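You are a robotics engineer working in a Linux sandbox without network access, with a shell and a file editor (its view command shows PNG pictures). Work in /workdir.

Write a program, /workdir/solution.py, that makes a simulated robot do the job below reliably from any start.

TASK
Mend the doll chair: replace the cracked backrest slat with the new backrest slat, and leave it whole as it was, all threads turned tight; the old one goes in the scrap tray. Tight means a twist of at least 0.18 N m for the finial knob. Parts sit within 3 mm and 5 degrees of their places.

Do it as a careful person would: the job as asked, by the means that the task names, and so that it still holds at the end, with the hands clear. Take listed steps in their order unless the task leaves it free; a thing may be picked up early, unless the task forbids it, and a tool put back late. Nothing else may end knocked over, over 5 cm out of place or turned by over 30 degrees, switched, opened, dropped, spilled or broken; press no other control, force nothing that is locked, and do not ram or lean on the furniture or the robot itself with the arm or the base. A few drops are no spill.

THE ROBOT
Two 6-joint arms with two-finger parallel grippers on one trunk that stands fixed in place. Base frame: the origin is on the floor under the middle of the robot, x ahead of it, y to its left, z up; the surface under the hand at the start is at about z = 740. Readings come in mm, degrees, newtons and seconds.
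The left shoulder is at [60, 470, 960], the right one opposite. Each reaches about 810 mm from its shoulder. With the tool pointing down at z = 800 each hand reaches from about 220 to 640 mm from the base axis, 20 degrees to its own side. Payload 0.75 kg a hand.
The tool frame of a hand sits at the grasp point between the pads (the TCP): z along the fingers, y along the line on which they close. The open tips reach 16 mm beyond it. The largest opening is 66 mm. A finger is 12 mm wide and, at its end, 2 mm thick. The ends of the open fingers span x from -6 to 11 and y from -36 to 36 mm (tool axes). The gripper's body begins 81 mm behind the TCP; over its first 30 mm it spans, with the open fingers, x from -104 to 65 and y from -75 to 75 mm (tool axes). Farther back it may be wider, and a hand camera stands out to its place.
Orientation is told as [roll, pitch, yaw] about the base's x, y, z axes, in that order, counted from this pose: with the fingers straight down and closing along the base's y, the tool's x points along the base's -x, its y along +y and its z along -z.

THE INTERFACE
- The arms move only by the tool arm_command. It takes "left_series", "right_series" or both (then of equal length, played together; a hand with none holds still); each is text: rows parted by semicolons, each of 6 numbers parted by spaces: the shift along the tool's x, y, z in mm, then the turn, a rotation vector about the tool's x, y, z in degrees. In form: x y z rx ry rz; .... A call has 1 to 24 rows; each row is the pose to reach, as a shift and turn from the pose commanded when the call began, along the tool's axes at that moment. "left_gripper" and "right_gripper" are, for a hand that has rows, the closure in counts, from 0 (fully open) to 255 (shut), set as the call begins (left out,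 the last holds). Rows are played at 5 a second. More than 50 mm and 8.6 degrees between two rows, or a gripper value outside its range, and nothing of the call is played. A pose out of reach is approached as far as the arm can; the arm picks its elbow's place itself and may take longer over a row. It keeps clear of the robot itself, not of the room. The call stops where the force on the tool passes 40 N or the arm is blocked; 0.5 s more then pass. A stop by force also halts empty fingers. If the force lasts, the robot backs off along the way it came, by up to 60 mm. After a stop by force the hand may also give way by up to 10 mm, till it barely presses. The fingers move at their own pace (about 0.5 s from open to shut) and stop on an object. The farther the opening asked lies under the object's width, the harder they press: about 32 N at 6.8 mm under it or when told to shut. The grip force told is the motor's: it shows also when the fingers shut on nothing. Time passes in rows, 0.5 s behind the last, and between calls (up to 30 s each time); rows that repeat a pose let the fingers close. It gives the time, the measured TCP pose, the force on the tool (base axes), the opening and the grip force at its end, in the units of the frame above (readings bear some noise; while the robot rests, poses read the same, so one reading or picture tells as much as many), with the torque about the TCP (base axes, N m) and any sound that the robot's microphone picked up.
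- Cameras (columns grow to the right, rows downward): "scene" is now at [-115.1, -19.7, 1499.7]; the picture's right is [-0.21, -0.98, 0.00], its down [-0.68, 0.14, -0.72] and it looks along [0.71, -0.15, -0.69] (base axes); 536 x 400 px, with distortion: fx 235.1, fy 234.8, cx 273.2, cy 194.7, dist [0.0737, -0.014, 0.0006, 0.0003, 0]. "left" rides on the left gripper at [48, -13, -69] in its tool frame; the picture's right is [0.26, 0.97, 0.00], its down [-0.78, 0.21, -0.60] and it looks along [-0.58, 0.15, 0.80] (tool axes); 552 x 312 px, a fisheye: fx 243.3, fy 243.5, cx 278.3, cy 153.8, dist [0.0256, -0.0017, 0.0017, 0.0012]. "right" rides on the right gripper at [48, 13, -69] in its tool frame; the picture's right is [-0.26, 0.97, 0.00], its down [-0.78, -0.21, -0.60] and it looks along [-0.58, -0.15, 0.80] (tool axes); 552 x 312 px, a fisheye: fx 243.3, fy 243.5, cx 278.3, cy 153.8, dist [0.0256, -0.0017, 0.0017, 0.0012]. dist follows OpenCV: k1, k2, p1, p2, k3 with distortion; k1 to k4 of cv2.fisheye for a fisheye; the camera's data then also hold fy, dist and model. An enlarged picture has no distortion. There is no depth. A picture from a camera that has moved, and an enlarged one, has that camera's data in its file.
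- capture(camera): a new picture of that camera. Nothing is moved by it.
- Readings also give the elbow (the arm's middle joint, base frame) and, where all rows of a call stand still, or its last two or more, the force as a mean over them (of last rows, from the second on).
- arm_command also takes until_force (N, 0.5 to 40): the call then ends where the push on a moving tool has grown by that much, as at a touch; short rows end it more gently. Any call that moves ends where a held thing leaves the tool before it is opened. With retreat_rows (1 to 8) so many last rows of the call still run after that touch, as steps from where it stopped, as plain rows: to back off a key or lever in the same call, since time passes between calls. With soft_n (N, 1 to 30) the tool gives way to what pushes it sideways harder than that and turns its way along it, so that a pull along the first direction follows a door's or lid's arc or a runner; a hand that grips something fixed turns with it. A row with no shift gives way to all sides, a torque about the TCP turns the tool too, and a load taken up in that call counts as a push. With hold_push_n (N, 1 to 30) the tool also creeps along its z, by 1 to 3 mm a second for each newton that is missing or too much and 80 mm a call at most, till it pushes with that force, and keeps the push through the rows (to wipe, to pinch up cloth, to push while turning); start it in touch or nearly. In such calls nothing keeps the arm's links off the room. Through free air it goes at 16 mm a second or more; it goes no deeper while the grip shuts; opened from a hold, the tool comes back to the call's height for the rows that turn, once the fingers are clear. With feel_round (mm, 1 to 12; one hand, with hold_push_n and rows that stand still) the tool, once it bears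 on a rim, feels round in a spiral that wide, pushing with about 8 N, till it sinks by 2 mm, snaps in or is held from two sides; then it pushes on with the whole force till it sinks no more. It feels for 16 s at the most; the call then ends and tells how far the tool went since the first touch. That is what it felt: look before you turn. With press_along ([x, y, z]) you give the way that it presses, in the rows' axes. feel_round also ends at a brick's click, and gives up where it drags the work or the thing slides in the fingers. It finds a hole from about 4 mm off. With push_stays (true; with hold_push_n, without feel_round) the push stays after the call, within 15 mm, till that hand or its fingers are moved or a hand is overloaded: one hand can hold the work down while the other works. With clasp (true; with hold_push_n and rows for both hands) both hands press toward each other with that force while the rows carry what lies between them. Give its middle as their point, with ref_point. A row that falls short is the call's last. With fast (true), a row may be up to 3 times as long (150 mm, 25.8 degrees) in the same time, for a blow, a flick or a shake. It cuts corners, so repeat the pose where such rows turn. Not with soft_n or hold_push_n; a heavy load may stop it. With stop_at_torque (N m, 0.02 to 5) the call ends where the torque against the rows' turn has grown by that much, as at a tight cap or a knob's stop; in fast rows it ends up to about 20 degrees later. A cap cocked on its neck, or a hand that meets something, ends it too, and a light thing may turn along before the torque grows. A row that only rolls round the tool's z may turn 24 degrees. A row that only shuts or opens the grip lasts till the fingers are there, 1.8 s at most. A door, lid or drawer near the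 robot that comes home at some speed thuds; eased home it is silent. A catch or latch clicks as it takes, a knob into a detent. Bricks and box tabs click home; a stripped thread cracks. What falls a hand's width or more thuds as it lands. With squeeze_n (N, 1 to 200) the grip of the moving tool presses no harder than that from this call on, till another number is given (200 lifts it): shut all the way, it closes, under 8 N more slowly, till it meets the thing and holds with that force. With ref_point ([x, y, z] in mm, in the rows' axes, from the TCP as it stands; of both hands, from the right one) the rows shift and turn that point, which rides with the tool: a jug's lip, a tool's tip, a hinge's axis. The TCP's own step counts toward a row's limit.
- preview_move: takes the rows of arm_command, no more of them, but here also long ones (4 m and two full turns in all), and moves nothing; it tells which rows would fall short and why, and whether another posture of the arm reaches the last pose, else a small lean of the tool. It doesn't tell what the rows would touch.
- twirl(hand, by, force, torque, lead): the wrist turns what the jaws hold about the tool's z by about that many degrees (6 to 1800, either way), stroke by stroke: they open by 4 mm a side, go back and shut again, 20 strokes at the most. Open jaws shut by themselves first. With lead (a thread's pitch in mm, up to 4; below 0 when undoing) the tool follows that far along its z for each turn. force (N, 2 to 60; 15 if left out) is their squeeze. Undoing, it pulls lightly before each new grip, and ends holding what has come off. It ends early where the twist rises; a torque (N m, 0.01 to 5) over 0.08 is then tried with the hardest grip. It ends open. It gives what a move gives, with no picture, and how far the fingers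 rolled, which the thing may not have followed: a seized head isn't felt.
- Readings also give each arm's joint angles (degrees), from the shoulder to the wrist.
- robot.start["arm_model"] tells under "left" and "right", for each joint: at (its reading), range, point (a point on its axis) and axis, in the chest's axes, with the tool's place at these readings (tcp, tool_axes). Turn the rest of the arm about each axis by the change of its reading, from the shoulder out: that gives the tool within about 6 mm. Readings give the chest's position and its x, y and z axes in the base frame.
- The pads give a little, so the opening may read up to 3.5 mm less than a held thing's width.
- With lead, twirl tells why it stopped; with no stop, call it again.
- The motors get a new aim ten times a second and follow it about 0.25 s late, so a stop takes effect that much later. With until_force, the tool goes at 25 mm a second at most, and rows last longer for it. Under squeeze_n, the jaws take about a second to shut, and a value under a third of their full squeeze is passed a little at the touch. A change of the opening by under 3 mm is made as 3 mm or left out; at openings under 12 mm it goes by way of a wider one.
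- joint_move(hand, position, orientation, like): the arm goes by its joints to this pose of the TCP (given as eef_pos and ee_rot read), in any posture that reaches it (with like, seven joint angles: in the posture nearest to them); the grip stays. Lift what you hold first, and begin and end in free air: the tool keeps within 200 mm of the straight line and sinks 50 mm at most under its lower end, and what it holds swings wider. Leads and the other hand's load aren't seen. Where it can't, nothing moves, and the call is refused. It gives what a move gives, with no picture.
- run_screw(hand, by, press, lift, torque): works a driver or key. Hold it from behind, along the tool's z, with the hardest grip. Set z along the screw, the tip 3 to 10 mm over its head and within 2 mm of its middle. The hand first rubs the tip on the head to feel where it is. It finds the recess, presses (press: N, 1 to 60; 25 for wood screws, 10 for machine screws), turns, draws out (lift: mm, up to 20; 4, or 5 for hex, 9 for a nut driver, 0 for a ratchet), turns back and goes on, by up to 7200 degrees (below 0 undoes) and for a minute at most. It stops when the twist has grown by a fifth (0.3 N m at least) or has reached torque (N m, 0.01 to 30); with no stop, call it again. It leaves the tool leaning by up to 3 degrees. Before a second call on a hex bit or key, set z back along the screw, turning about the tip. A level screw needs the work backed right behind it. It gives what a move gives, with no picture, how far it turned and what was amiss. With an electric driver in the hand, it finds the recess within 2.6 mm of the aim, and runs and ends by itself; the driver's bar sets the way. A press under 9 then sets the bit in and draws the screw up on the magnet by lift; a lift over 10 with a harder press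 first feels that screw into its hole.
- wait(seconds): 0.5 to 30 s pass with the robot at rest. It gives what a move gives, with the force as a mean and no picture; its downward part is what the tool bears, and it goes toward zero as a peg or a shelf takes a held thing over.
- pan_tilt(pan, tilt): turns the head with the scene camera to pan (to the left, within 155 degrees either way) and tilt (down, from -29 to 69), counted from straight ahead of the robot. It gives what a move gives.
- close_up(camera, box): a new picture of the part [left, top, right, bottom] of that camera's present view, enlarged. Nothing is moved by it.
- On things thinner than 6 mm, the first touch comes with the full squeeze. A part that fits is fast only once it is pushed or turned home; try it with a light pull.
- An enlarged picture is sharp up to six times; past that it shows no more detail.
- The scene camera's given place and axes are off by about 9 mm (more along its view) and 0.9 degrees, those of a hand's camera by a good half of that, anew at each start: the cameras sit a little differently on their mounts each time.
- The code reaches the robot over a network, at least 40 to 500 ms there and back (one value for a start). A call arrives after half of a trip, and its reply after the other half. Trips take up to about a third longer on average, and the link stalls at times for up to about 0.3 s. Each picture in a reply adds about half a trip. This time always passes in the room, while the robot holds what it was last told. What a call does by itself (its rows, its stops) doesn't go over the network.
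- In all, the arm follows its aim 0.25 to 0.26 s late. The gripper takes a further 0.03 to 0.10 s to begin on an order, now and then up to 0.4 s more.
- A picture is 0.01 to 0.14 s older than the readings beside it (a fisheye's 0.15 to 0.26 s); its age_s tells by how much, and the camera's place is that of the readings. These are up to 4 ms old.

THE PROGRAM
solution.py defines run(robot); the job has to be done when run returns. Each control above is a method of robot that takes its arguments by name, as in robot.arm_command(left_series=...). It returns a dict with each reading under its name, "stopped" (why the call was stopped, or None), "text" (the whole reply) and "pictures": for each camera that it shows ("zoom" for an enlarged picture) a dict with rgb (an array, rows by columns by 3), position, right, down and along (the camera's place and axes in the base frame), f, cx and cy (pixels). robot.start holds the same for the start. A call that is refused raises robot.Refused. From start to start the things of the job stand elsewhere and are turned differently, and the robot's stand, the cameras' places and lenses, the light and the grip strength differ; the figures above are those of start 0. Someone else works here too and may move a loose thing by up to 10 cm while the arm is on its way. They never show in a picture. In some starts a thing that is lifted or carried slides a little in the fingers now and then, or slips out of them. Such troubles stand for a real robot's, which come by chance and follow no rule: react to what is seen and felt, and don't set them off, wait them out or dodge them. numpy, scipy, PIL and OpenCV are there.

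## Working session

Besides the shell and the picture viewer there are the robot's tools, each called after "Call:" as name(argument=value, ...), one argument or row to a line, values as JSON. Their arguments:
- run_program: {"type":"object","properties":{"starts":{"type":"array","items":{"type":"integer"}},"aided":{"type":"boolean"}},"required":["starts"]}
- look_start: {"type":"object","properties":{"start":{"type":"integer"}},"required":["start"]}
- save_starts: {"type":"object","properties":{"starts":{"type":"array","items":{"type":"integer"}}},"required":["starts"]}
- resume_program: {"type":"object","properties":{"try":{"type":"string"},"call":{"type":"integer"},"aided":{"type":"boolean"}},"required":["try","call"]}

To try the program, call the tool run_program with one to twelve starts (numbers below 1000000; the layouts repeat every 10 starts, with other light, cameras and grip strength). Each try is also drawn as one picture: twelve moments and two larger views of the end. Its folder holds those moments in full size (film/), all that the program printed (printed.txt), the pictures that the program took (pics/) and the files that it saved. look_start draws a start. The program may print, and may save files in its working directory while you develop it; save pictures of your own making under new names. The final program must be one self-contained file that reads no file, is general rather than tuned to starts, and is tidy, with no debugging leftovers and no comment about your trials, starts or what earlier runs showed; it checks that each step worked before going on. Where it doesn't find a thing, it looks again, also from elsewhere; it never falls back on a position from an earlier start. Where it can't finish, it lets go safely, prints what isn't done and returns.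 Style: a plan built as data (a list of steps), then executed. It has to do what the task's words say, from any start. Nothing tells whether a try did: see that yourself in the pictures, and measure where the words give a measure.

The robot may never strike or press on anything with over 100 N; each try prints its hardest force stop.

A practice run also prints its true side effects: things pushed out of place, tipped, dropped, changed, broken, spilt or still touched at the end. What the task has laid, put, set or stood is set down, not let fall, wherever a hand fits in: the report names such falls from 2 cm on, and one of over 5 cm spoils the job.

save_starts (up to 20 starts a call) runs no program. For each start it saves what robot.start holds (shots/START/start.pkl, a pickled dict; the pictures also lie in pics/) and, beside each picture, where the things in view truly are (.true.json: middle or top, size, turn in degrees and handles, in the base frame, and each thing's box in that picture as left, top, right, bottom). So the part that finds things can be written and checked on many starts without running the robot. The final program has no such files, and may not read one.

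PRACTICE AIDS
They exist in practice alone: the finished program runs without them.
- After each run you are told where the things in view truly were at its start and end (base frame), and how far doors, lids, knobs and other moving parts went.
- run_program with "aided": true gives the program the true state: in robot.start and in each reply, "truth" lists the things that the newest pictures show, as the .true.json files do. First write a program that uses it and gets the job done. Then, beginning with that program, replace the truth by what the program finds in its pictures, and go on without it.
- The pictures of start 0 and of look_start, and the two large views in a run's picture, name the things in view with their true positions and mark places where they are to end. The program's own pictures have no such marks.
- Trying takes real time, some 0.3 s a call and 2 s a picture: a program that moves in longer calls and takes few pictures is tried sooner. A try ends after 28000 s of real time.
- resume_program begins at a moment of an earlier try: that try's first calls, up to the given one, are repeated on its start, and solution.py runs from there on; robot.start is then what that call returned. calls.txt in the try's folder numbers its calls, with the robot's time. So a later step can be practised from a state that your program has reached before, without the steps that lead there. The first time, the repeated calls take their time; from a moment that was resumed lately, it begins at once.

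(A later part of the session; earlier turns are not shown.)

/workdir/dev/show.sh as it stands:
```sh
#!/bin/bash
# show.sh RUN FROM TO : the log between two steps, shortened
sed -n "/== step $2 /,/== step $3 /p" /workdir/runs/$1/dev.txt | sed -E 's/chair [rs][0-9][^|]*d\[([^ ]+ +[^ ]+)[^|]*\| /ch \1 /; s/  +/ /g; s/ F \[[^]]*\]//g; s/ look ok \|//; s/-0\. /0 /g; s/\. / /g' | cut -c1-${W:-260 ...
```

```bash
cd /workdir; cat dev/cat.py; python3 dev/cat.py 028_start25 45 48 42; dev/show.sh 028_start26 15 18 | cut -c1-330; grep -h -o "ecc\[[^]]*\]" runs/028_start2*/dev.txt | tr -d 'ec[]' | awk '{printf "%.1f ", sqrt($1*$1+$2*$2)}'
```

```text
import sys; from PIL import Image
# cat.py run v1 v2 ... [-w width] : tiles overlay pictures into pics/s.png
a=sys.argv[1:]; W=1500; run=None; ims=[]
for x in a:
    if '_start' in x: run=x
    else: ims.append(Image.open(f'/workdir/runs/{run}/v{int(x):03d}.jpg' if x.isdigit() else f'/workdir/runs/{run}/{x}'))
x=y=h=0; pos=[]
for i in ims:
    if x+i.width>W and x: x=0; y+=h+3; h=0
    pos.append((x,y)); x+=i.width+3; h=max(h,i.height)
S=Image.new('RGB',(max(p[0]+i.width for p,i in zip(pos,ims)),y+h))
for p,i in zip(pos,ims): S.paste(i,p)
S.save('/workdir/pics/s.png')
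== step 15 call 357 t 705 real 1181 done: put the right knob back
 v069 c363 t718 ch -0.2 0 right knob r57/62,s29/29 d[-0.1 0.6 0.5 0.3 0.4 0.3] rel[75.5 -0.2 246.9 0.2 -0.3 -84.1]
 settle 1 [-0.5 -0.9 -1.4 0 0 -0.1]; sink [-0.6 0.1 0.1 0 0 -0.3]
 v070 c368 t729 right knob r70/73 d[0.9 0 0.9 -0.2 -0.2 0.5] ecc[0.9 -0.1 5.9]
 r315:T0.04,o24.8 v071 c371 t738 right knob r70/73 d[0.6 0.2 0.9 -0.2 -0.2 1 ] ecc[0.6 -0.3 6.5]
 r315:T0.06,o24.8 v072 c374 t747 right knob r70/73 d[0.7 -0.5 0.9 -0.2 -0.2 1.8] ecc[0.7 0.5 6.9]
 r315:T0.05,o24.8 v073 c377 t756 right knob r69/71 d[0.6 -0.3 0.9 -0.3 -0.1 2.7] ecc[0.5 0.2 7.5]
 r315:T0.06,o24.8 v074 c380 t765 right knob r69/70 d[1 0 0.8 -0.3 -0.1 3.3] ecc[1 -0.1 8.3]
 r315:T0.07,o24.8 v075 c383 t774 right knob r69/70 d[1.6 -0.1 0.9 -0.3 -0.1 3.3] ecc[1.6 0 9.1]
 r90:T-0.01,o24.8 v076 c386 t780 right knob r67/70 d[0.4 -0.2 1.1 -0.3 -0.1 4.5] ecc[0.4 0 9.5]
 r3:T0.03 r3:T0.06 r15:T0.06 r15:T0.06 r15:T0.07 r15:T0.09 r15:T0.06 r15:T0.14 r3:T0.16 r3:T0.18 r3:T0.18 r3:T0.24 r3:T0.23 r3:T0.3 r2:T0.32 r2:T0.34 r2:T0.34 sight left 0.9
 v077 c411 t808 ch 0.3 1.8 right knob r40/47,s18/21,l33/37 d[0.1 0.2 0.5 0.1 -0.4 3.1] rel[74.8 0 241.5 0.5 -0.1 116.4]

== step 16 call 411 t 808 real 1407 done: tighten the right knob
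 v078 c413 t814 search15 ok | left knob r32/37 d[-0.5 -1 -0.7 0 0 0 ]
 v079 c416 t819 left knob r70/75 d[0.5 0.9 1 0 0.1 -0.2]
 settle 3 [-0.1 -1.2 0.1 0 0 0 ]; sink [-0.1 1.1 0.3 0.1 0.4 -0.2]
 v080 c427 t842 ch -1 -2 left knob r48/67,s20/20,l30/32 d[0.5 0.3 -0.8 0.1 -1 -0.5] rel[-73.8 -1.5 269.7 0.5 -1.6 -0.4]
 settle 3 [-0.3 -0.1 -1.4 -0.1 0 0.1]; sink [-0.5 0.1 -2.1 -0.2 0.1 0 ]
 v081 c434 t852 ch 0 -0.1 left knob r51/69,s17/20,l27/34 d[0.3 0.1 0.5 0.2 0.3 0.3] rel[-74.2 -0.2 251.4 0.7 0 0.4]
 sink [ 0.1 -0.4 1.9 0.1 -0.1 -0.2]
 v082 c438 t855 ch 0.3 0 left knob r51/67,s19/20,l28/34 d[0.4 -0.2 0.5 -0.1 -0.5 0 ] rel[-75.1 0.2 247.6 0.2 -0.4 0.2]
 r90:T0.09,o24.8 v083 c441 t863 left knob r53/58 d[2 -0.3 0.9 -0.3 -0.3 0.5] ecc[1.9 0.3 3 ]
 r270:T0.04,o23.1 v084 c447 t871 ch -0.6 0.9 left knob r48/57,s27/27,l30/44 d[0.2 -0.1 0.4 -0.1 -0.3 0.1] rel[-75.1 -0.2 246.4 -0.3 -0.1 -88.7]

== step 17 call 447 t 871 real 1502 done: put the left knob back
 v085 c453 t885 ch -0.4 -1.3 left knob r64/73,s30/30 d[-0.7 1.1 1.5 0.3 0.4 0 ] rel[-74.1 0.5 247.9 0.2 -0.1 -88.7]
 settle 2 [ 0.6 -0.1 -0.2 0 0.1 -0.2]; sink [-0.3 0.3 0.6 0.2 0.2 -0.4]
 v086 c459 t898 left knob r53/58 d[0.5 0.1 1.7 -0.4 -0.4 0.1] ecc[0.4 -0.3 5.1]
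 r270:T0.07,o24.8 v087 c462 t907 left knob r52/58 d[-0.7 -0.7 1.7 -0.4 -0.3 1 ] ecc[-0.8 0.6 6.6]
 r270:T0.05,o24.8 v088 c465 t915 left knob r52/58 d[0.6 -1.6 1.6 -0.3 -0.5 1.8] ecc[0.5 1.5 7.3]
 r270:T0.05,o24.8 v089 c468 t923 left knob r51/57 d[0.7 -0.5 1.6 -0.3 -0.5 1.9] ecc[0.5 0.4 8.2]
 r270:T0.05,o24.8 v090 c471 t931 left knob r51/56 d[0.8 -0.4 1.8 -0.5 -0.4 2.9] ecc[0.7 0.2 9.3]
 r270:T0.08,o24.8 v091 c474 t940 left knob r51/55 d[1.1 -0.4 1.7 -0.5 -0.4 3.2] ecc[1 0.2 9.9]
 r270:T0.06,o24.8 v092 c477 t948 left knob r51/56 d[0.4 -1 1.7 -0.5 -0.4 3.4] ecc[0.3 0.8 10.5]
 r90:T0.1,o24.8 v093 c480 t953 left knob r53/56 d[1.2 -0.3 1.4 -0.5 -0.4 3.9] ecc[1.1 0.1 11 ]
 r3:T0.07 r3:T0.09 r15:T0.07 r15:T0.05 r15:T0.04 r15:T0.04 r15:T0.1 r15:T0.18 r3:T0.2 r3:T0.23 r3:T0.23 r3:T0.27 r3:T0.26 r3:T0.38 r2:T0.4 sight left 0.9
 v094 c503 t980 ch 0.4 3.5 left knob r46/54,s29/30,l28/38 d[0.1 0.3 0.8 0.3 0 3.4] rel[-75.2 0.2 241.8 0.2 0.1 69.9]

== step 18 call 503 t 980 real 1771 done: tighten the left knob
0.9 1.6 1.3 1.2 0.9 0.1 0.8 1.0 0.6 1.4 1.2 0.8 0.9 0.6 1.3 0.5 0.8 0.9 0.5 0.3 1.0 1.0 0.6 0.8 1.6 0.4 0.7 0.9 0.7 0.9 0.9 1.0 1.3 0.7 2.1 0.4 0.9 1.1 0.2 0.8 0.7 0.4 1.3 0.5 0.5 0.2 1.0 0.7 0.6 0.4 0.5 0.7 1.5 0.9 0.7 0.9 0.5 1.0 1.6 0.4 1.9 0.5 1.0 1.6 0.6 0.7 1.0 0.9 1.1 1.7 0.5 0.4 0.2 0.1 1.6 0.6 0.4 0.7 0.4 0.3 1.1 0.4 0.2 0.3 0.1 0.4 2.3 0.7 0.6 0.3 0.4 0.4 0.4 0.8 2.4 1.4 0.4 0.5 1.0 1.4 0.5 0.2 
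```

View /workdir/pics/s.png

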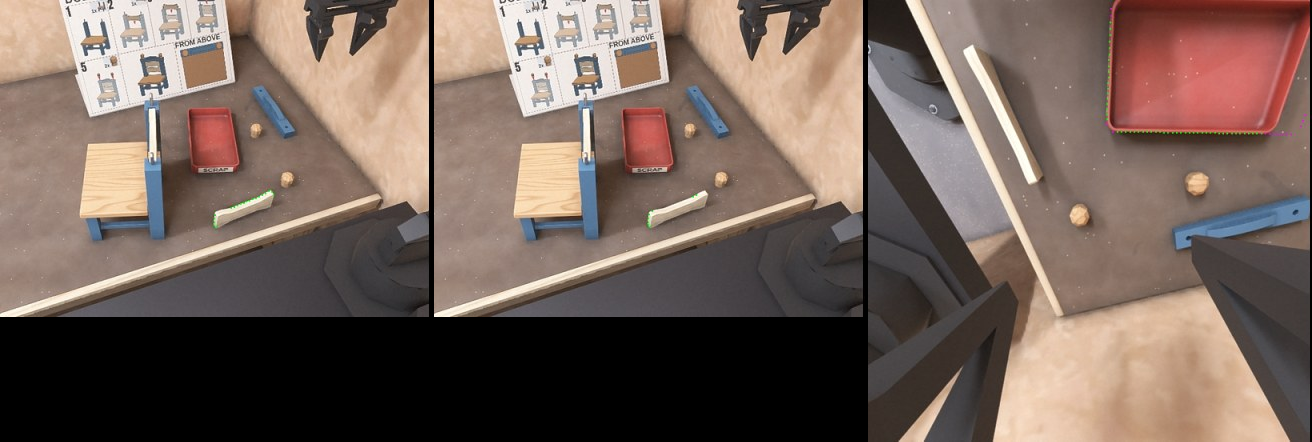

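```bash
cd /workdir; wc -l src/*; cat src/10_geom.py src/20_models.py
```

```text
   92 src/10_geom.py
  138 src/20_models.py
  282 src/30_vision.py
  209 src/40_arm.py
  264 src/50_bench.py
  621 src/60_job.py
   56 src/70_plan.py
 1662 total
from itertools import product

import cv2
import numpy as np
from scipy.optimize import least_squares
from scipy.spatial import ConvexHull
from scipy.spatial.transform import Rotation

TABLE = 740.0
DOWN = np.diag([-1.0, 1.0, -1.0])  # tool axes with the fingers straight down, at yaw 0
EYE = np.eye(4)


# ---------------------------------------------------------------- poses (mm, degrees)

def pose(R=None, p=(0, 0, 0)):
    T = np.eye(4)
    if R is not None:
        T[:3, :3] = R
    T[:3, 3] = p
    return T


def rot(v):
    return cv2.Rodrigues(np.radians(np.asarray(v, float)))[0]


def rotvec(R):
    return Rotation.from_matrix(R).as_rotvec(degrees=True)


def rz(angle):
    return rot((0, 0, angle))


def shift(x=0.0, y=0.0, z=0.0):
    return pose(p=(x, y, z))


def se3(v):
    return pose(rot(v[3:6]), v[:3])


def six(T):
    return np.r_[T[:3, 3], rotvec(T[:3, :3])]


def inv(T):
    return pose(T[:3, :3].T, -T[:3, :3].T @ T[:3, 3])


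def xf(T, points):
    return np.asarray(points, float) @ T[:3, :3].T + T[:3, 3]


def unit(v):
    return v / (np.linalg.norm(v, axis=-1, keepdims=True) + 1e-12)


def wrap(angle):
    return (angle + 180.0) % 360.0 - 180.0


def yaw_of(T):
    return float(np.degrees(np.arctan2(T[1, 0], T[0, 0])))


def is_level(tool):
    """Tells if the fingers point sideways rather than down."""
    return tool[2, 2] > -0.6


def flat(x, y, yaw, z=TABLE):
    return pose(rz(yaw), (x, y, z))


def upright(T):
    """T without the slight lean that measuring gives it."""
    return flat(T[0, 3], T[1, 3], yaw_of(T), T[2, 3])


def between(A, B, u):
    turn = rotvec(B[:3, :3] @ A[:3, :3].T)
    return pose(rot(turn * u) @ A[:3, :3], A[:3, 3] + u * (B[:3, 3] - A[:3, 3]))


def gap(A, B):
    """Distance and angle between two poses."""
    d = six(inv(A) @ B)
    return np.linalg.norm(d[:3]), np.linalg.norm(d[3:])


# ---------------------------------------------------------------- shapes of the things

BOARD, WALL, BLUE, OAK, PALE, DARK, RED, STEEL = range(8)  # kinds of surface


class Solid:
    """A convex piece: its face planes, and its edges with the normals of the faces that meet there."""

    def __init__(self, points, kind, bevel=0.0, track=True):
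        self.points = np.asarray(points, float)
        self.kind, self.bevel, self.track = kind, bevel, track
        hull = ConvexHull(self.points)
        eq = hull.equations
        self.planes = eq[np.unique(np.round(eq, 4) + 0.0, axis=0, return_index=True)[1]]
        edges = []
        for i, triangle in enumerate(hull.simplices):
            for k, j in enumerate(hull.neighbors[i]):
                if j > i and eq[i, :3] @ eq[j, :3] < 0.9999:
                    a, b = np.delete(triangle, k)
                    edges.append([self.points[a], self.points[b], eq[i, :3], eq[j, :3]])
        self.edges = np.array(edges)


def box(xs, ys, zs, kind, bevel=0.0, track=True):
    return Solid([(x, y, z) for x in xs for y in ys for z in zs], kind, bevel, track)


def prism(xz, ys, kind):
    return Solid([(x, y, z) for x, z in xz for y in ys], kind)


def lathe(profile, sides, kind):
    angles = (np.arange(sides) + 0.5) * 2 * np.pi / sides
    return Solid([(r * np.cos(a), r * np.sin(a), z) for r, z in profile for a in angles], kind)


class Shape:
    """A thing made of convex pieces, standing on z = 0. It looks the same after a turn by `period`.
    It is held with the tool at `grip`, and the fingers then read about `width`."""

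    def __init__(self, solids, period=360, grip=(0, 0, 0), width=0.0):
        self.solids, self.period, self.width = solids, period, width
        self.grip = pose(rz(180) @ DOWN, grip)
        self.blocks = np.array([(solid.points.min(0), solid.points.max(0)) for solid in solids])
        low, high = self.blocks[:, 0].min(0), self.blocks[:, 1].max(0)
        self.corners = np.array(list(product(*zip(low, high))))
        self.middle, self.size = (low + high) / 2, high - low
        self.skin = np.vstack([np.linspace(a, b, 2 + int(np.linalg.norm(b - a) / 14))
                               for solid in solids for a, b in solid.edges[:, :2]])
        self.whole, self.frame, self.stances = self, EYE, [self]

    def may_fall_over(self, yaw, period, grip, width):
        """Adds the stance of the thing on its side: a shape of its own, in which the standing one is at `frame`."""
        frame = shift(z=self.size[1] / 2) @ pose(rz(yaw) @ rot((90, 0, 0))) @ shift(z=-self.middle[2])
        solids = [Solid(xf(frame, solid.points), solid.kind, solid.bevel) for solid in self.solids]
        lying = Shape(solids, period, grip, width)
        lying.whole, lying.frame, lying.stances = self, frame, self.stances
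        self.stances.append(lying)
        return self


def clearance(points, obstacles):
    """From the nearest of the points to the boxes round the pieces of the obstacles, each a shape and a pose."""
    least = np.inf
    for shape, T in obstacles:
        local = xf(inv(T), points)[:, None]
        beyond = np.maximum(np.maximum(shape.blocks[:, 0] - local, local - shape.blocks[:, 1]), 0)
        least = min(least, np.sqrt((beyond ** 2).sum(2).min()))
    return least


def chair_shape():
    """The origin lies under the middle of the backrest, x runs along it, and the seat points to -y."""
    solids = [box((-92, 92), (-142, -14.5), (92, 106), OAK, 2.7),
              box((-61, 61), (-14.5, 14), (92, 106), OAK, track=False),
              box((-64, 64), (-129, -119), (38, 52), BLUE, track=False),
              box((-61, 61), (-5, 5), (38, 52), BLUE, track=False)]
    for s in (-1, 1):
        solids += [box((s * 61, s * 89), (-14, 14), (0, 221), BLUE, 0.3),
                   box((s * 64, s * 86), (-135, -113), (0, 92), BLUE, 0.3),
                   box((s * 70, s * 80), (-113, -14), (38, 52), BLUE, track=False),
                   box((s * 72, s * 78), (-3, 3), (221, 249), STEEL, track=False)]
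    return Shape(solids, 360, (-4, 0, 241), 27.0)


def rail_shape():
    ridge = [(48 * np.cos(a), 20 + 11.5 * np.sin(a)) for a in np.linspace(0, np.pi, 11)]
    solids = [box((-94, 94), (-14, 14), (0, 20), BLUE, 0.3), prism(ridge, (-7, 7), BLUE)]
    return Shape(solids, 180, (-4, 0, 22), 27.0).may_fall_over(0, 360, (-4, 0, 21), 30.5)


def slat_shape():
    flare = ((34, 16), (56, 23), (66, 23), (68, 21))
    ends = [prism([(s * x, 23 + t * z) for x, z in flare for t in (-1, 1)], (-6, 6), PALE) for s in (-1, 1)]
    solids = [box((-34, 34), (-6, 6), (7, 39), PALE)] + ends
    return Shape(solids, 180, (-4, 0, 44), 10.6).may_fall_over(0, 180, (-4, 0, 18), 31.0)


def knob_shape():
    head = lathe([(10, 11), (14, 14), (14, 26.3), (9.5, 31.6), (1, 34)], 8, OAK)
    solids = [head, lathe([(11, 0), (11, 3), (10.5, 7), (9.6, 11)], 16, OAK)]
    return Shape(solids, 45, (0, 0, 27), 25.0).may_fall_over(90, 360, (-1, 0, 21), 25.0)


def tray_shape():
    def ring(inset, z):
        x, y = 100 - inset, 55 - inset
        half = [(x - 7, -y), (x, 7 - y), (x, y - 7), (x - 7, y)]
        return [(s * a, s * b, z) for s in (1, -1) for a, b in half]

    rings = np.array([ring(0, 30), ring(3, 30), ring(2, 2), ring(5, 2)])
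    walls = [Solid(np.vstack([rings[:, k - 1], rings[:, k]]), RED) for k in range(8)]
    return Shape([Solid(ring(4, 0) + ring(4, 4), RED, track=False)] + walls, 180)


def finger(side, opening, length, track):
    """The end of a finger, in the tool's frame, back to `length` mm from its tip."""
    u = length / 20.0
    sections = [((-0.93, 9.1), (-0.09, 1.49), 16.93),
                ((-0.93 - 7.42 * u, 9.1 + 3.32 * u), (-0.09 + 2.0 * u, 1.49 + 10.27 * u), 16.93 - length)]
    return Solid([(x, side * (opening / 2 + y), z) for xs, ys, z in sections for x in xs for y in ys], DARK, 0.0, track)


def hand_shape(opening):
    blocks = [((-28, 28), (-76, 76), (-113, -80)), ((-106, -25), (-26, 26), (-145, -80)),
              ((-28, 28), (-32, 32), (-235, -110)), ((25, 68), (-28, 28), (-110, -80))]
    blocks += [((-20, 20), (s * opening / 2, s * (opening / 2 + 34)), (-80, -30)) for s in (-1, 1)]
    fingers = [finger(side, opening, 60.0, False) for side in (-1, 1)]
    return Shape([box(*block, DARK, track=False) for block in blocks] + fingers)


CHAIR, RAIL, SLAT, KNOB, TRAY = chair_shape(), rail_shape(), slat_shape(), knob_shape(), tray_shape()
HAND = hand_shape(44)
LOWER_SLOT, UPPER_SLOT, POST_TOP, RAIL_TOP, STUD_TIP = 128.0, 174.0, 221.0, 241.0, 249.0  # heights on the chair
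STUD_X, THREAD, PITCH = 75.0, 6.0, 1.0
TRAY_FLOOR = 4.0
```

```bash
cd /workdir; cat src/30_vision.py src/40_arm.py
```

```text
# ---------------------------------------------------------------- cameras

def given_pose(pic):
    axes = np.array([pic["right"], pic["down"], pic["along"]]).T
    return pose(Rotation.from_matrix(axes).as_matrix(), pic["position"])


def project(pic, X):
    """Pixels of points given in the camera's frame."""
    X = np.asarray(X, float).reshape(-1, 3)
    x, y = (X[:, :2] / np.maximum(X[:, 2:], 1e-3)).T
    k = pic.get("dist")
    if pic.get("model") == "fisheye":
        r = np.hypot(X[:, 0], X[:, 1]) + 1e-9
        t = np.arctan2(r, X[:, 2])
        bent = t * np.polyval([k[3], k[2], k[1], k[0], 1], t * t)
        x, y = X[:, 0] * bent / r, X[:, 1] * bent / r
    elif pic.get("model") == "radial":
        r2 = np.minimum(x * x + y * y, 3.0)
        g = np.polyval([k[4], k[1], k[0], 1], r2)
        x, y = (x * g + 2 * k[2] * x * y + k[3] * (r2 + 2 * x * x),
                y * g + 2 * k[3] * x * y + k[2] * (r2 + 2 * y * y))
    return np.c_[pic["f"] * x + pic["cx"], pic.get("fy", pic["f"]) * y + pic["cy"]]


def rays(pic, uv):
    """Directions, in the camera's frame, of pixels of a picture without fisheye."""
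    uv = np.asarray(uv, float).reshape(-1, 2)
    d = np.c_[(uv - [pic["cx"], pic["cy"]]) / pic["f"], np.ones(len(uv))]
    for _ in range(12):
        d[:, :2] += 0.8 * (uv - project(pic, d)) / pic["f"]
    return unit(d)


def features(pic):
    """Blueness, brightness and redness of each pixel, as logarithms, so that steps do not depend on the light."""
    if "features" not in pic:
        pic["colour"] = pic["rgb"].astype(np.float32)
        log = np.log(cv2.GaussianBlur(pic["colour"], (0, 0), 0.8) + 12)
        pic["features"] = np.dstack([log[..., 2] - log[..., 0], log.mean(2), log[..., 0] - log[..., 1]])
    return pic["features"]


def sample(image, uv):
    uv = uv.astype(np.float32)
    return cv2.remap(image, uv[..., 0], uv[..., 1], cv2.INTER_LINEAR, borderMode=cv2.BORDER_REPLICATE)


# ---------------------------------------------------------------- fitting shapes to pictures
# A scene is a dict: name -> (solids, pose). A view is (picture, camera pose, scene, names to follow).

FINEST = 0.3  # the shapes are true to about so many mm


def cast(scene, origin, dirs):
    """Distance to, kind of and name of the first thing that each ray meets."""
    best = np.full(len(dirs), np.inf)
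    kind = np.where(dirs[:, 2] < -0.35, BOARD, WALL)
    who = np.full(len(dirs), "", object)
    for name, (solids, T) in scene.items():
        o, d = xf(inv(T), origin), dirs @ T[:3, :3]
        for solid in solids:
            slope = d @ solid.planes[:, :3].T
            slope[slope == 0] = 1e-12
            t = -(solid.planes[:, :3] @ o + solid.planes[:, 3]) / slope
            near = np.where(slope < 0, t, -np.inf).max(1)
            far = np.where(slope > 0, t, np.inf).min(1)
            hit = (near < far) & (near > 0) & (near < best)
            best[hit], kind[hit], who[hit] = near[hit], solid.kind, name
    return best, kind, who


def contrast(inside, outside):
    """Weights on the features whose sum rises from the outside of an edge to its inside."""
    w = np.zeros((len(inside), 3))
    wood = (inside == OAK) | (inside == PALE)
    w[inside == BLUE] = (1.0, 0.0, -0.5)
    w[inside == OAK] = (-0.9, 0.35, 0.0)
    w[inside == PALE] = (-0.3, 0.7, 0.0)
    w[wood & (outside == BLUE)] = (-1.0, 0.3, 0.0)
    w[wood & (outside == RED)] = (0.0, 0.3, -1.0)
    w[(inside == PALE) & ((outside == OAK) | (outside == WALL))] = (1.0, 0.0, -1.0)
    w[(inside == OAK) & ((outside == PALE) | (outside == WALL))] = (-1.0, 0.0, 1.0)
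    w[inside == RED] = (0.0, 0.0, 1.0)
    w[inside == DARK] = (0.0, -0.7, 0.0)
    return w


class Outline:
    """The points of a thing's outline that a camera should see, and the edges found for them."""

    def __init__(self, pic, C, scene, name, spacing=5.0):
        solids, T = scene[name]
        self.pic, self.name = pic, name
        eye = xf(inv(T), C[:3, 3])
        far = np.linalg.norm(eye - np.mean([solid.points.mean(0) for solid in solids], axis=0))
        self.grain = max(1.0, FINEST * pic["f"] / far)  # pixels that count as one
        rows = np.vstack([self.along(solid, eye, spacing * self.grain / pic["f"]) for solid in solids if solid.track])
        P, along, out, kind = rows[:, :3], rows[:, 3:6], rows[:, 6:9], rows[:, 9].astype(int)
        reach = np.linalg.norm(P - eye, axis=1)
        pixel = reach[:, None] / pic["f"]
        _, inside, who = cast(scene, C[:3, 3], unit(xf(T, P - (0.3 + pixel) * out) - C[:3, 3]))
        depth, outside, _ = cast(scene, C[:3, 3], unit(xf(T, P + (1.2 + pixel) * out) - C[:3, 3]))
        seen = inv(C) @ T
        uv = project(pic, xf(seen, P))
        ok = (who == name) & (inside == kind) & (outside != kind) & (depth > reach - 4)
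        ok &= (xf(seen, P)[:, 2] > 20) & (uv > 4).all(1) & (uv < np.array(pic["rgb"].shape[1::-1]) - 5).all(1)
        self.P, self.uv, self.weights = P[ok], uv[ok], contrast(kind[ok], outside[ok])
        self.woody = np.isin(kind[ok], (OAK, PALE)) & np.isin(outside[ok], (OAK, PALE, WALL))  # either may be brighter
        self.t = unit(project(pic, xf(seen, self.P + 0.5 * along[ok])) - self.uv)
        self.n = self.t[:, ::-1] * [1, -1]
        self.n *= np.sign(((project(pic, xf(seen, self.P + 0.5 * out[ok])) - self.uv) * self.n).sum(1))[:, None]

    @staticmethod
    def along(solid, eye, spacing):
        """Rows of point, direction, outward normal and kind along the silhouette of one solid."""
        a, b, n1, n2 = solid.edges.transpose(1, 0, 2)
        sil = (((eye - a) * n1).sum(1) > 0) != (((eye - a) * n2).sum(1) > 0)
        a, b, n1, n2 = a[sil], b[sil], n1[sil], n2[sil]
        length, t, view = np.linalg.norm(b - a, axis=1), unit(b - a), (a + b) / 2 - eye
        across = np.cross(t, view)
        out = unit(across) * np.sign((across * (n1 + n2)).sum(1))[:, None]
        trim = np.minimum(1.5 * solid.bevel, 0.25 * length)
        span = length - 2 * trim
        count = (span * np.linalg.norm(across, axis=1) / (view * view).sum(1) / spacing + 0.5).astype(int)
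        e = np.repeat(np.arange(len(a)), count)
        u = (np.arange(len(e)) - np.repeat(np.cumsum(count) - count, count) + 0.5) / count[e]
        first = a + solid.bevel * (out - (n1 + n2) / (1 + (n1 * n2).sum(1))[:, None])
        return np.c_[first[e] + (trim[e] + u * span[e])[:, None] * t[e], t[e], out[e], np.full(len(e), solid.kind)]

    def seek(self, reach):
        """Finds each point's edge within `reach` pixels along its normal, to a fraction of a pixel."""
        R = int(np.ceil(reach * self.grain))
        s = np.arange(-R - 5, R + 5.1)
        grid = self.uv[:, None] + s[None, :, None] * self.n[:, None]
        feat = sum(sample(features(self.pic), grid + k * self.t[:, None]) for k in (-1.5, 0, 1.5)) / 3
        colour = sum(sample(self.pic["colour"], grid + k * self.t[:, None]) for k in (-1.5, -0.5, 0.5, 1.5)) / 4
        level = (feat * self.weights[:, None]).sum(2)
        step = level[:, 4:-6] - level[:, 6:-4]
        step += 0.6 * self.woody[:, None] * np.abs(feat[:, 4:-6, 1] - feat[:, 6:-4, 1])
        wide = np.pad(step, ((0, 0), (1, 1)), constant_values=np.inf)
        step = step * ((step >= wide[:, :-2]) & (step >= wide[:, 2:]))
        k = np.argmax(np.minimum(step, 0.3) * (1 - 0.6 * np.abs(s[5:-5]) / R), 1)
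        i = np.arange(len(k))
        window = colour[i[:, None], k[:, None] + np.arange(1, 10)]
        change = window[:, 1:3].mean(1) - window[:, 6:8].mean(1)
        slope = np.maximum(((window[:, :-1] - window[:, 1:]) * change[:, None]).sum(2), 0) + 1e-6
        x, at = np.arange(8) - 3.5, np.zeros(len(k))
        for _ in range(3):
            mass = slope ** 2 * np.exp(-0.5 * ((x - at[:, None]) / 1.5) ** 2)
            at = (mass * x).sum(1) / mass.sum(1)
        self.found = self.uv + (s[k + 5] + at)[:, None] * self.n
        self.trust = np.clip((step[i, k] - 0.03) / 0.12, 0, 1) * (np.abs(at) < 2.5)

    def miss(self, C, scene):
        seen = project(self.pic, xf(inv(C) @ scene[self.name][1], self.P))
        return ((seen - self.found) * self.n).sum(1) / self.grain


class Fit:
    """Finds the parameters x, about 0 within sigma, for which views(x) agree with the pictures' edges."""

    def __init__(self, views, sigma, reaches=(8, 5, 3, 3), x=None, spacing=5.0):
        sigma = np.asarray(sigma, float)
        self.x = np.zeros(len(sigma)) if x is None else np.array(x, float)
        self.information = np.diag(sigma ** -2)
        self.tally = {}
        for reach in reaches:
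            lines = [(i, Outline(pic, C, scene, name, spacing))
                     for i, (pic, C, scene, names) in enumerate(views(self.x)) for name in names]
            lines = [(i, line) for i, line in lines if len(line.P)]
            if not lines:
                return
            for _, line in lines:
                line.seek(reach)

            def misses(x):
                now = views(x)
                return np.concatenate([line.miss(*now[i][1:3]) for i, line in lines])

            trust = np.concatenate([line.trust for _, line in lines])
            r = misses(self.x)
            J = np.array([(misses(self.x + d) - r) / 0.01 for d in 0.01 * np.eye(len(sigma))]).T
            step = np.zeros(len(sigma))
            for scale in np.maximum(reach / np.array([1.5, 2, 3, 4, 5]), 0.6):
                w = trust / (1 + ((r + J @ step) / scale) ** 2) ** 2 / scale ** 2
                self.information = J.T @ (w[:, None] * J) + np.diag(sigma ** -2)
                step = -np.linalg.solve(self.information, J.T @ (w * r) + self.x / sigma ** 2)
            self.x = self.x + step
        now = views(self.x)
        for i, line in lines:
            good = (np.abs(line.miss(*now[i][1:3])) < 1.2) & (line.trust > 0.2)
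            self.tally[i, line.name] = np.array([good.sum(), len(good)])

    def agreement(self, name=None):
        """The share of outline points that lie on an edge; 0 where too few of them are in view."""
        good, total = sum((t for (_, n), t in self.tally.items() if name in (None, n)), np.zeros(2))
        return good / total if total >= 12 else 0.0


def slide(pic, C, scene, names, span, rolls=(0,), cells=10):
    """Slides and rolls an outline over the picture, up to span pixels. Returns score, points before and after."""
    lines = [Outline(pic, C, scene, name, 7.0) for name in names]
    uv, n, weights = (np.vstack([getattr(line, a) for line in lines]) for a in ("uv", "n", "weights"))
    best = (-1.0, uv, uv)
    if len(uv) < 8:
        return best
    cell = span / cells
    blur = max(1, round(cell))
    if ("blurred", blur) not in pic:
        pic["blurred", blur] = cv2.GaussianBlur(features(pic), (0, 0), blur * 0.5)
    feat = pic["blurred", blur]
    share = np.exp(4 * (n @ n.T - 1)).sum(1) ** -0.5  # short ends count nearly as much as long sides
    shifts = np.array(list(product(np.arange(-cells, cells + 1) * cell, repeat=2)))[:, None]
    for roll in rolls:
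        R = rz(roll)[:2, :2]
        u, m = (uv - uv.mean(0)) @ R.T + uv.mean(0), n @ R.T * max(1.5, cell)
        rise = sample(feat, u - m + shifts) - sample(feat, u + m + shifts)
        score = np.clip(np.einsum("spk,pk->sp", rise, weights), -0.1, 0.3) @ share / share.sum()
        if score.max() > best[0]:
            best = (score.max(), uv, u + shifts[np.argmax(score)])
    return best


def guesses(pic, C, others, shape, near, radius, turns):
    """Poses within a radius of `near`, and turned from it by one of `turns`, at which the picture may show the
    shape. Only places of its colour are tried. The likeliest come first."""
    first = shape.solids[0]
    low, high = shape.blocks[0]
    mark = np.r_[(low + high)[:2] / 2, high[2]]
    centre, tile = xf(near, mark), np.clip(0.6 * shape.size.max(), 40, 100)
    count = int(radius / tile + 0.99)
    tiles = centre + np.array([(a, b, 0) for a, b in product(range(-count, count + 1), repeat=2)]) * tile
    inner = np.array([(a, b, 0) for a, b in product(np.linspace(-0.5, 0.5, 9), repeat=2)]) * tile
    spots = (tiles[:, None] + inner).reshape(-1, 3)
    seen = xf(inv(C), spots)
    uv = project(pic, seen)
    shown = (seen[:, 2] > 20) & (uv > 0).all(1) & (uv < pic["rgb"].shape[1::-1]).all(1)
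    shown &= cast(others, C[:3, 3], unit(spots - C[:3, 3]))[0] > np.linalg.norm(seen, axis=1) + 3
    if not shown.any():
        return []
    level = sample(features(pic), uv.reshape(len(tiles), -1, 2)).reshape(-1, 3)
    level = level @ contrast(np.array([first.kind]), np.array([BOARD]))[0]
    likely = (shown & (level > np.percentile(level[shown], 25) + 0.22)).reshape(len(tiles), -1).any(1)
    likely &= np.linalg.norm(tiles - centre, axis=1) < radius + tile / 2
    found = []
    for place in tiles[likely]:
        span = 0.55 * tile * pic["f"] / xf(inv(C), place)[2]
        tries = []
        for turn in turns:
            R = rz(turn) @ near[:3, :3]
            score, before, after = slide(pic, C, {"it": (shape.solids, pose(R, place - R @ mark))}, ["it"], span)
            if score > 0:
                pixel = project(pic, xf(inv(C), place)) + (after - before).mean(0)
                ray = C[:3, :3] @ rays(pic, pixel)[0]
                tries.append((score, pose(R, C[:3, 3] + ray * (place[2] - C[2, 3]) / ray[2] - R @ mark)))
        found += sorted(tries, key=lambda t: -t[0])[:2]
    return [T for _, T in sorted(found, key=lambda t: -t[0])[:8]]


def orbit(C, v, about):
    """The camera at C, shifted by v[:3] and turned by v[3:6] about a point."""
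    return shift(*about) @ se3(v) @ shift(*-np.asarray(about)) @ C


def place_camera(pic, C, scene, names, about, doubt):
    """The camera pose at which the named things look as they do; C may be off by `doubt` degrees."""
    starts = [C]
    if doubt > 1:
        _, before, after = slide(pic, C, scene, names, np.radians(doubt) * pic["f"], np.linspace(-0.7, 0.7, 5) * doubt, 12)
        if len(before) >= 8:
            starts = [C @ pose(Rotation.align_vectors(rays(pic, before), rays(pic, after))[0].as_matrix())]
    best = None
    for reaches in ((12, 8, 5, 3, 3), (22, 16, 12, 8, 5, 3, 3), (6, 5, 4, 3, 3)):
        fit = Fit(lambda x: [(pic, orbit(starts[0], x, about), scene, names)], [25] * 3 + [6] * 3, reaches)
        if best is None or fit.agreement() > best.agreement():
            best = fit
        if best.agreement() > 0.8:
            break
    return orbit(starts[0], best.x, about), best


# ---------------------------------------------------------------- the arms

JOINTS = [0, 1, 3, 4, 5, 6]  # the readings' third joint does not move
STICK = np.array([0.30, 0.50, 0.42, 0.33, 0.15, 0.30])  # how far a command must lead a joint to move it
CREEP = np.array([0.25, 0.40, 0.50, 0.25, 0.05, 0.15])  # how far a slowly moving joint trails its command
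SAG = np.array([0.0, -0.25, -0.05, 0.0, -0.1, 0.0])  # the lead that holds a joint against its weight
TRAVEL = TABLE + 320  # at this height of the tool a held part passes over the chair
FAST_ROLL = 23.9


class Trouble(Exception):
    """A step did not work."""


class Arm:
    """One arm. Poses given to it and told by it are true ones: readings corrected by `offsets`."""

    def __init__(self, robot, hand):
        self.robot, self.hand = robot, hand
        model, chest = robot.start["arm_model"][hand], np.array(robot.start["chest position"])
        self.zero, self.limits = np.array(model["at"])[JOINTS], np.array(model["range"])[JOINTS]
        self.points, self.axes = np.array(model["point"])[JOINTS] + chest, unit(np.array(model["axis"])[JOINTS])
        self.tool = pose(Rotation.from_matrix(np.array(model["tool_axes"]).T).as_matrix(), model["tcp"] + chest)
        self.shoulder = self.points[1]
        self.offsets = self.usual_offsets = np.zeros(6)
        self.lead, self.side = SAG, np.zeros(6)
        self.take(robot.start)
        self.resync()
        self.lens = robot.start["pictures"][hand]
        self.mount = self.given_mount = inv(self.read) @ given_pose(self.lens)

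    def chain(self, q):
        """Tool pose, joint axes and points on them at the joint angles q."""
        T, axes, points = EYE, [], []
        for axis, point, angle in zip(self.axes, self.points, q - self.zero):
            axes.append(T[:3, :3] @ axis)
            points.append(xf(T, point))
            R = rot(axis * angle)
            T = T @ pose(R, point - R @ point)
        return T @ self.tool, np.array(axes), np.array(points)

    def solve(self, T, q):
        """Joint angles near q for the tool pose T, and how far they miss it."""
        for _ in range(30):
            F, axes, points = self.chain(q)
            miss = np.r_[T[:3, 3] - F[:3, 3], 3.5 * rotvec(T[:3, :3] @ F[:3, :3].T)]
            if np.abs(miss).max() < 1e-3:
                break
            J = np.vstack([np.radians(np.cross(axes, F[:3, 3] - points)).T, 3.5 * axes.T])
            step = np.linalg.solve(J.T @ J + 1e-3 * np.eye(6), J.T @ miss)
            q = q + step * min(1.0, 20 / np.abs(step).max())
        return q, np.abs(miss).max()

    def bearing(self, T):
        return np.degrees(np.arctan2(T[1, 3] - self.shoulder[1], T[0, 3] - self.shoulder[0]))

    def angles(self, T, near=None):
        """Joint readings at which the tool is truly at T, near the given ones or else in the usual posture.
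        None where T is out of reach."""
        if near is None:
            seed = self.zero.copy()
            seed[0] += wrap(self.bearing(T) - self.bearing(self.tool)) * self.axes[0, 2]
            F, axes, _ = self.chain(seed)
            seed[5] += rotvec(T[:3, :3] @ F[:3, :3].T) @ axes[5]
            q, miss = self.solve(T, seed)
            q[5] = wrap(q[5])
        else:
            q, miss = self.solve(T, near + self.offsets)
        q = q - self.offsets
        inside = (q > self.limits[:, 0] + 2).all() and (q < self.limits[:, 1] - 2).all()
        bent = q[2] > 14 and q[1] > (-24 if near is None else -32)  # no straight elbow, no upper arm leaning far back
        return q if miss < 0.1 and inside and bent else None

    def reaches(self, *poses):
        return all(self.angles(T) is not None for T in poses)

    def take(self, reply):
        self.reply = reply
        R = Rotation.from_euler("xyz", self.reading("ee_rot"), degrees=True).as_matrix() @ DOWN
        self.read = pose(R, self.reading("eef_pos"))
        self.q = self.solve(self.read, np.array(self.reading("joint angles"))[JOINTS])[0]
        self.pose = self.chain(self.q + self.offsets)[0]

    def reading(self, name):
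        return self.reply[f"{self.hand}_{name}"]

    def resync(self):
        """After a stop the robot takes the pose that it reads as the commanded one."""
        self.commanded, self.goal = self.read, self.pose

    def relearn(self, offsets):
        self.offsets = offsets
        self.take(self.reply)
        self.goal = self.pose

    def send(self, rows, opening=None, **options):
        """Commands rows of shifts and turns. Returns why they were stopped, or None."""
        for first in range(0, len(rows), 24):
            back = inv(se3(rows[first - 1])) if first else EYE
            part = [six(back @ se3(row)) if first else row for row in rows[first:first + 24]]
            options[f"{self.hand}_series"] = "; ".join(" ".join(f"{v:.3f}" for v in row) for row in part)
            if opening is not None:
                options[f"{self.hand}_gripper"] = int(round(255 * (1 - opening / 66)))
            self.take(self.robot.arm_command(**options))
            if self.reply["stopped"]:
                self.resync()
                return self.reply["stopped"]
            self.commanded = self.commanded @ se3(part[-1])
        return None

    def play(self, joint_rows, opening=None):
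        why = self.send([six(inv(self.commanded) @ self.chain(q)[0]) for q in joint_rows], opening)
        if why:
            raise Trouble(f"the {self.hand} arm was stopped: {why}")

    def path(self, poses, step, turn):
        """Joint readings along straight lines from the present goal through the poses."""
        A, rows = self.goal, [self.solve(self.goal, self.q + self.offsets)[0] - self.offsets]
        for B in poses:
            far, angle = gap(A, B)
            count = max(1, int(np.ceil(max(far / step, angle / turn))))
            for k in range(1, count + 1):
                rows.append(self.angles(between(A, B, k / count), rows[-1]))
                if rows[-1] is None:
                    raise Trouble(f"the {self.hand} arm does not reach {np.round(B[:3, 3])}")
            A = B
        return np.array(rows)

    def move(self, *poses, step=40.0, turn=7.2, opening=None):
        """Moves in straight lines, leading each joint by its friction."""
        q = self.path(poses, step, turn)
        rows = list(q[1:] + SAG + STICK * np.clip(np.diff(q, axis=0) / 0.05, -1, 1))
        self.goal, self.lead, self.side = poses[-1], SAG, np.zeros(6)
        self.play(rows + [rows[-1], q[-1] + SAG], opening)

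    def settle(self, T, points, within):
        """Brings the tool to rest at T, until the points that ride with it lie that near their places. A joint
        trails by the same amount whenever it creeps up from the same side, so the run-up is repeated with a
        corrected lead. It comes from the side from which the joint will go on when the tool sinks."""
        if gap(self.goal, T)[0] > 15 or gap(self.goal, T)[1] > 2:
            self.move(T, step=15, turn=4)
        target, lower = self.path([T, shift(z=-1) @ T], 100, 20)[-2:]
        side = np.where(lower - target < -0.02, -1.0, 1.0)
        self.lead = self.lead + (side - self.side) * CREEP
        self.goal, self.side = T, side
        dip = (xf(T, points) - xf(self.chain(target + self.offsets - 1.5 * side)[0], points))[:, 2].max()
        run_up = np.r_[1, np.linspace(1, 0, 8), 0][:, None] * (1.5 * side + max(dip, 0) * (lower - target))
        for k in range(5):
            self.play(target + self.lead - run_up)
            miss = (xf(self.pose, points) - xf(T, points)) * (1, 1, 0.5)
            if np.linalg.norm(miss, axis=1).max() < within:
                break
            self.lead = self.lead + (target - self.q) * (0.9 if k == 0 else 0.6)

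    def sink(self, by, step=3.0):
        """Goes on slowly, straight down, with the lead that settling has found."""
        T = shift(z=-by) @ self.goal
        q = self.path([T], step, 1.0)[1:] + self.lead
        self.goal = T
        self.play(list(q) + [q[-1]])

    def ease(self):
        """Takes back the lead, which would make the joints creep on during a long stay."""
        self.lead, self.side = self.lead - self.side * STICK, np.zeros(6)
        self.play(self.path([self.goal], 100, 20)[-1:] + self.lead)

    def grip(self, opening):
        why = self.send(np.zeros((3, 6)), opening)
        if why:
            raise Trouble(f"the {self.hand} hand was stopped: {why}")

    def roll(self, by, step=FAST_ROLL, wait=0, **options):
        """Turns the wrist's last joint alone, after `wait` still rows. Returns why it was stopped, or None."""
        rolls = [0] * wait + list(np.linspace(0, by, 1 + max(1, int(np.ceil(abs(by) / step))))[1:])
        self.goal = self.goal @ pose(rz(by))
        return self.send([(0, 0, 0, 0, 0, angle) for angle in rolls], **options)

    def overhead(self, T):
        """T raised to the travelling height, and drawn in as far as the arm's reach asks."""
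        inward = rz(self.bearing(T)) @ (-1, 0, 0)
        for far in range(0, 200, 15):
            high = shift(*(far * inward + (0, 0, max(0, TRAVEL - T[2, 3])))) @ T
            q = self.angles(high)
            if q is not None and q[2] > 25:
                return high
        raise Trouble(f"the {self.hand} arm does not reach over {np.round(T[:3, 3])}")

    def way_in(self, T):
        """The poses by which the tool comes over T. A level tool gets there upright and then swings down."""
        if not is_level(T):
            return [self.overhead(T)]
        over = shift(z=max(0, TRAVEL - T[2, 3])) @ T
        return [self.overhead(pose(rot(90 * np.cross(T[:3, 2], (0, 0, -1))) @ T[:3, :3], over[:3, 3])), over]

    def travel(self, T, opening=None):
        """Goes up, across and down to T. The way across is bent as the joints would go, so that the wrist turns
        the way that its range allows."""
        if is_level(self.goal):
            self.move(*self.way_in(self.goal)[::-1], step=20, turn=5)
            self.relearn(self.usual_offsets)
        start, (over, *swing) = self.overhead(self.goal), self.way_in(T)
        via = self.chain((self.path([start], 100, 20)[-1] + self.angles(over)) / 2 + self.offsets)[0]
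        via[2, 3] = (start[2, 3] + over[2, 3]) / 2
        way = [start] * bool(gap(self.goal, start)[0] > 10) + [via] * bool(max(gap(start, over)) > 60) + [over]
        self.move(*way, step=30 if self.reading("finger_force") > 5 else 40, opening=opening)
        if max(gap(over, T)) > 1:
            self.move(*swing, T, step=30 if gap(over, T)[0] > 100 else 15, turn=5)
```

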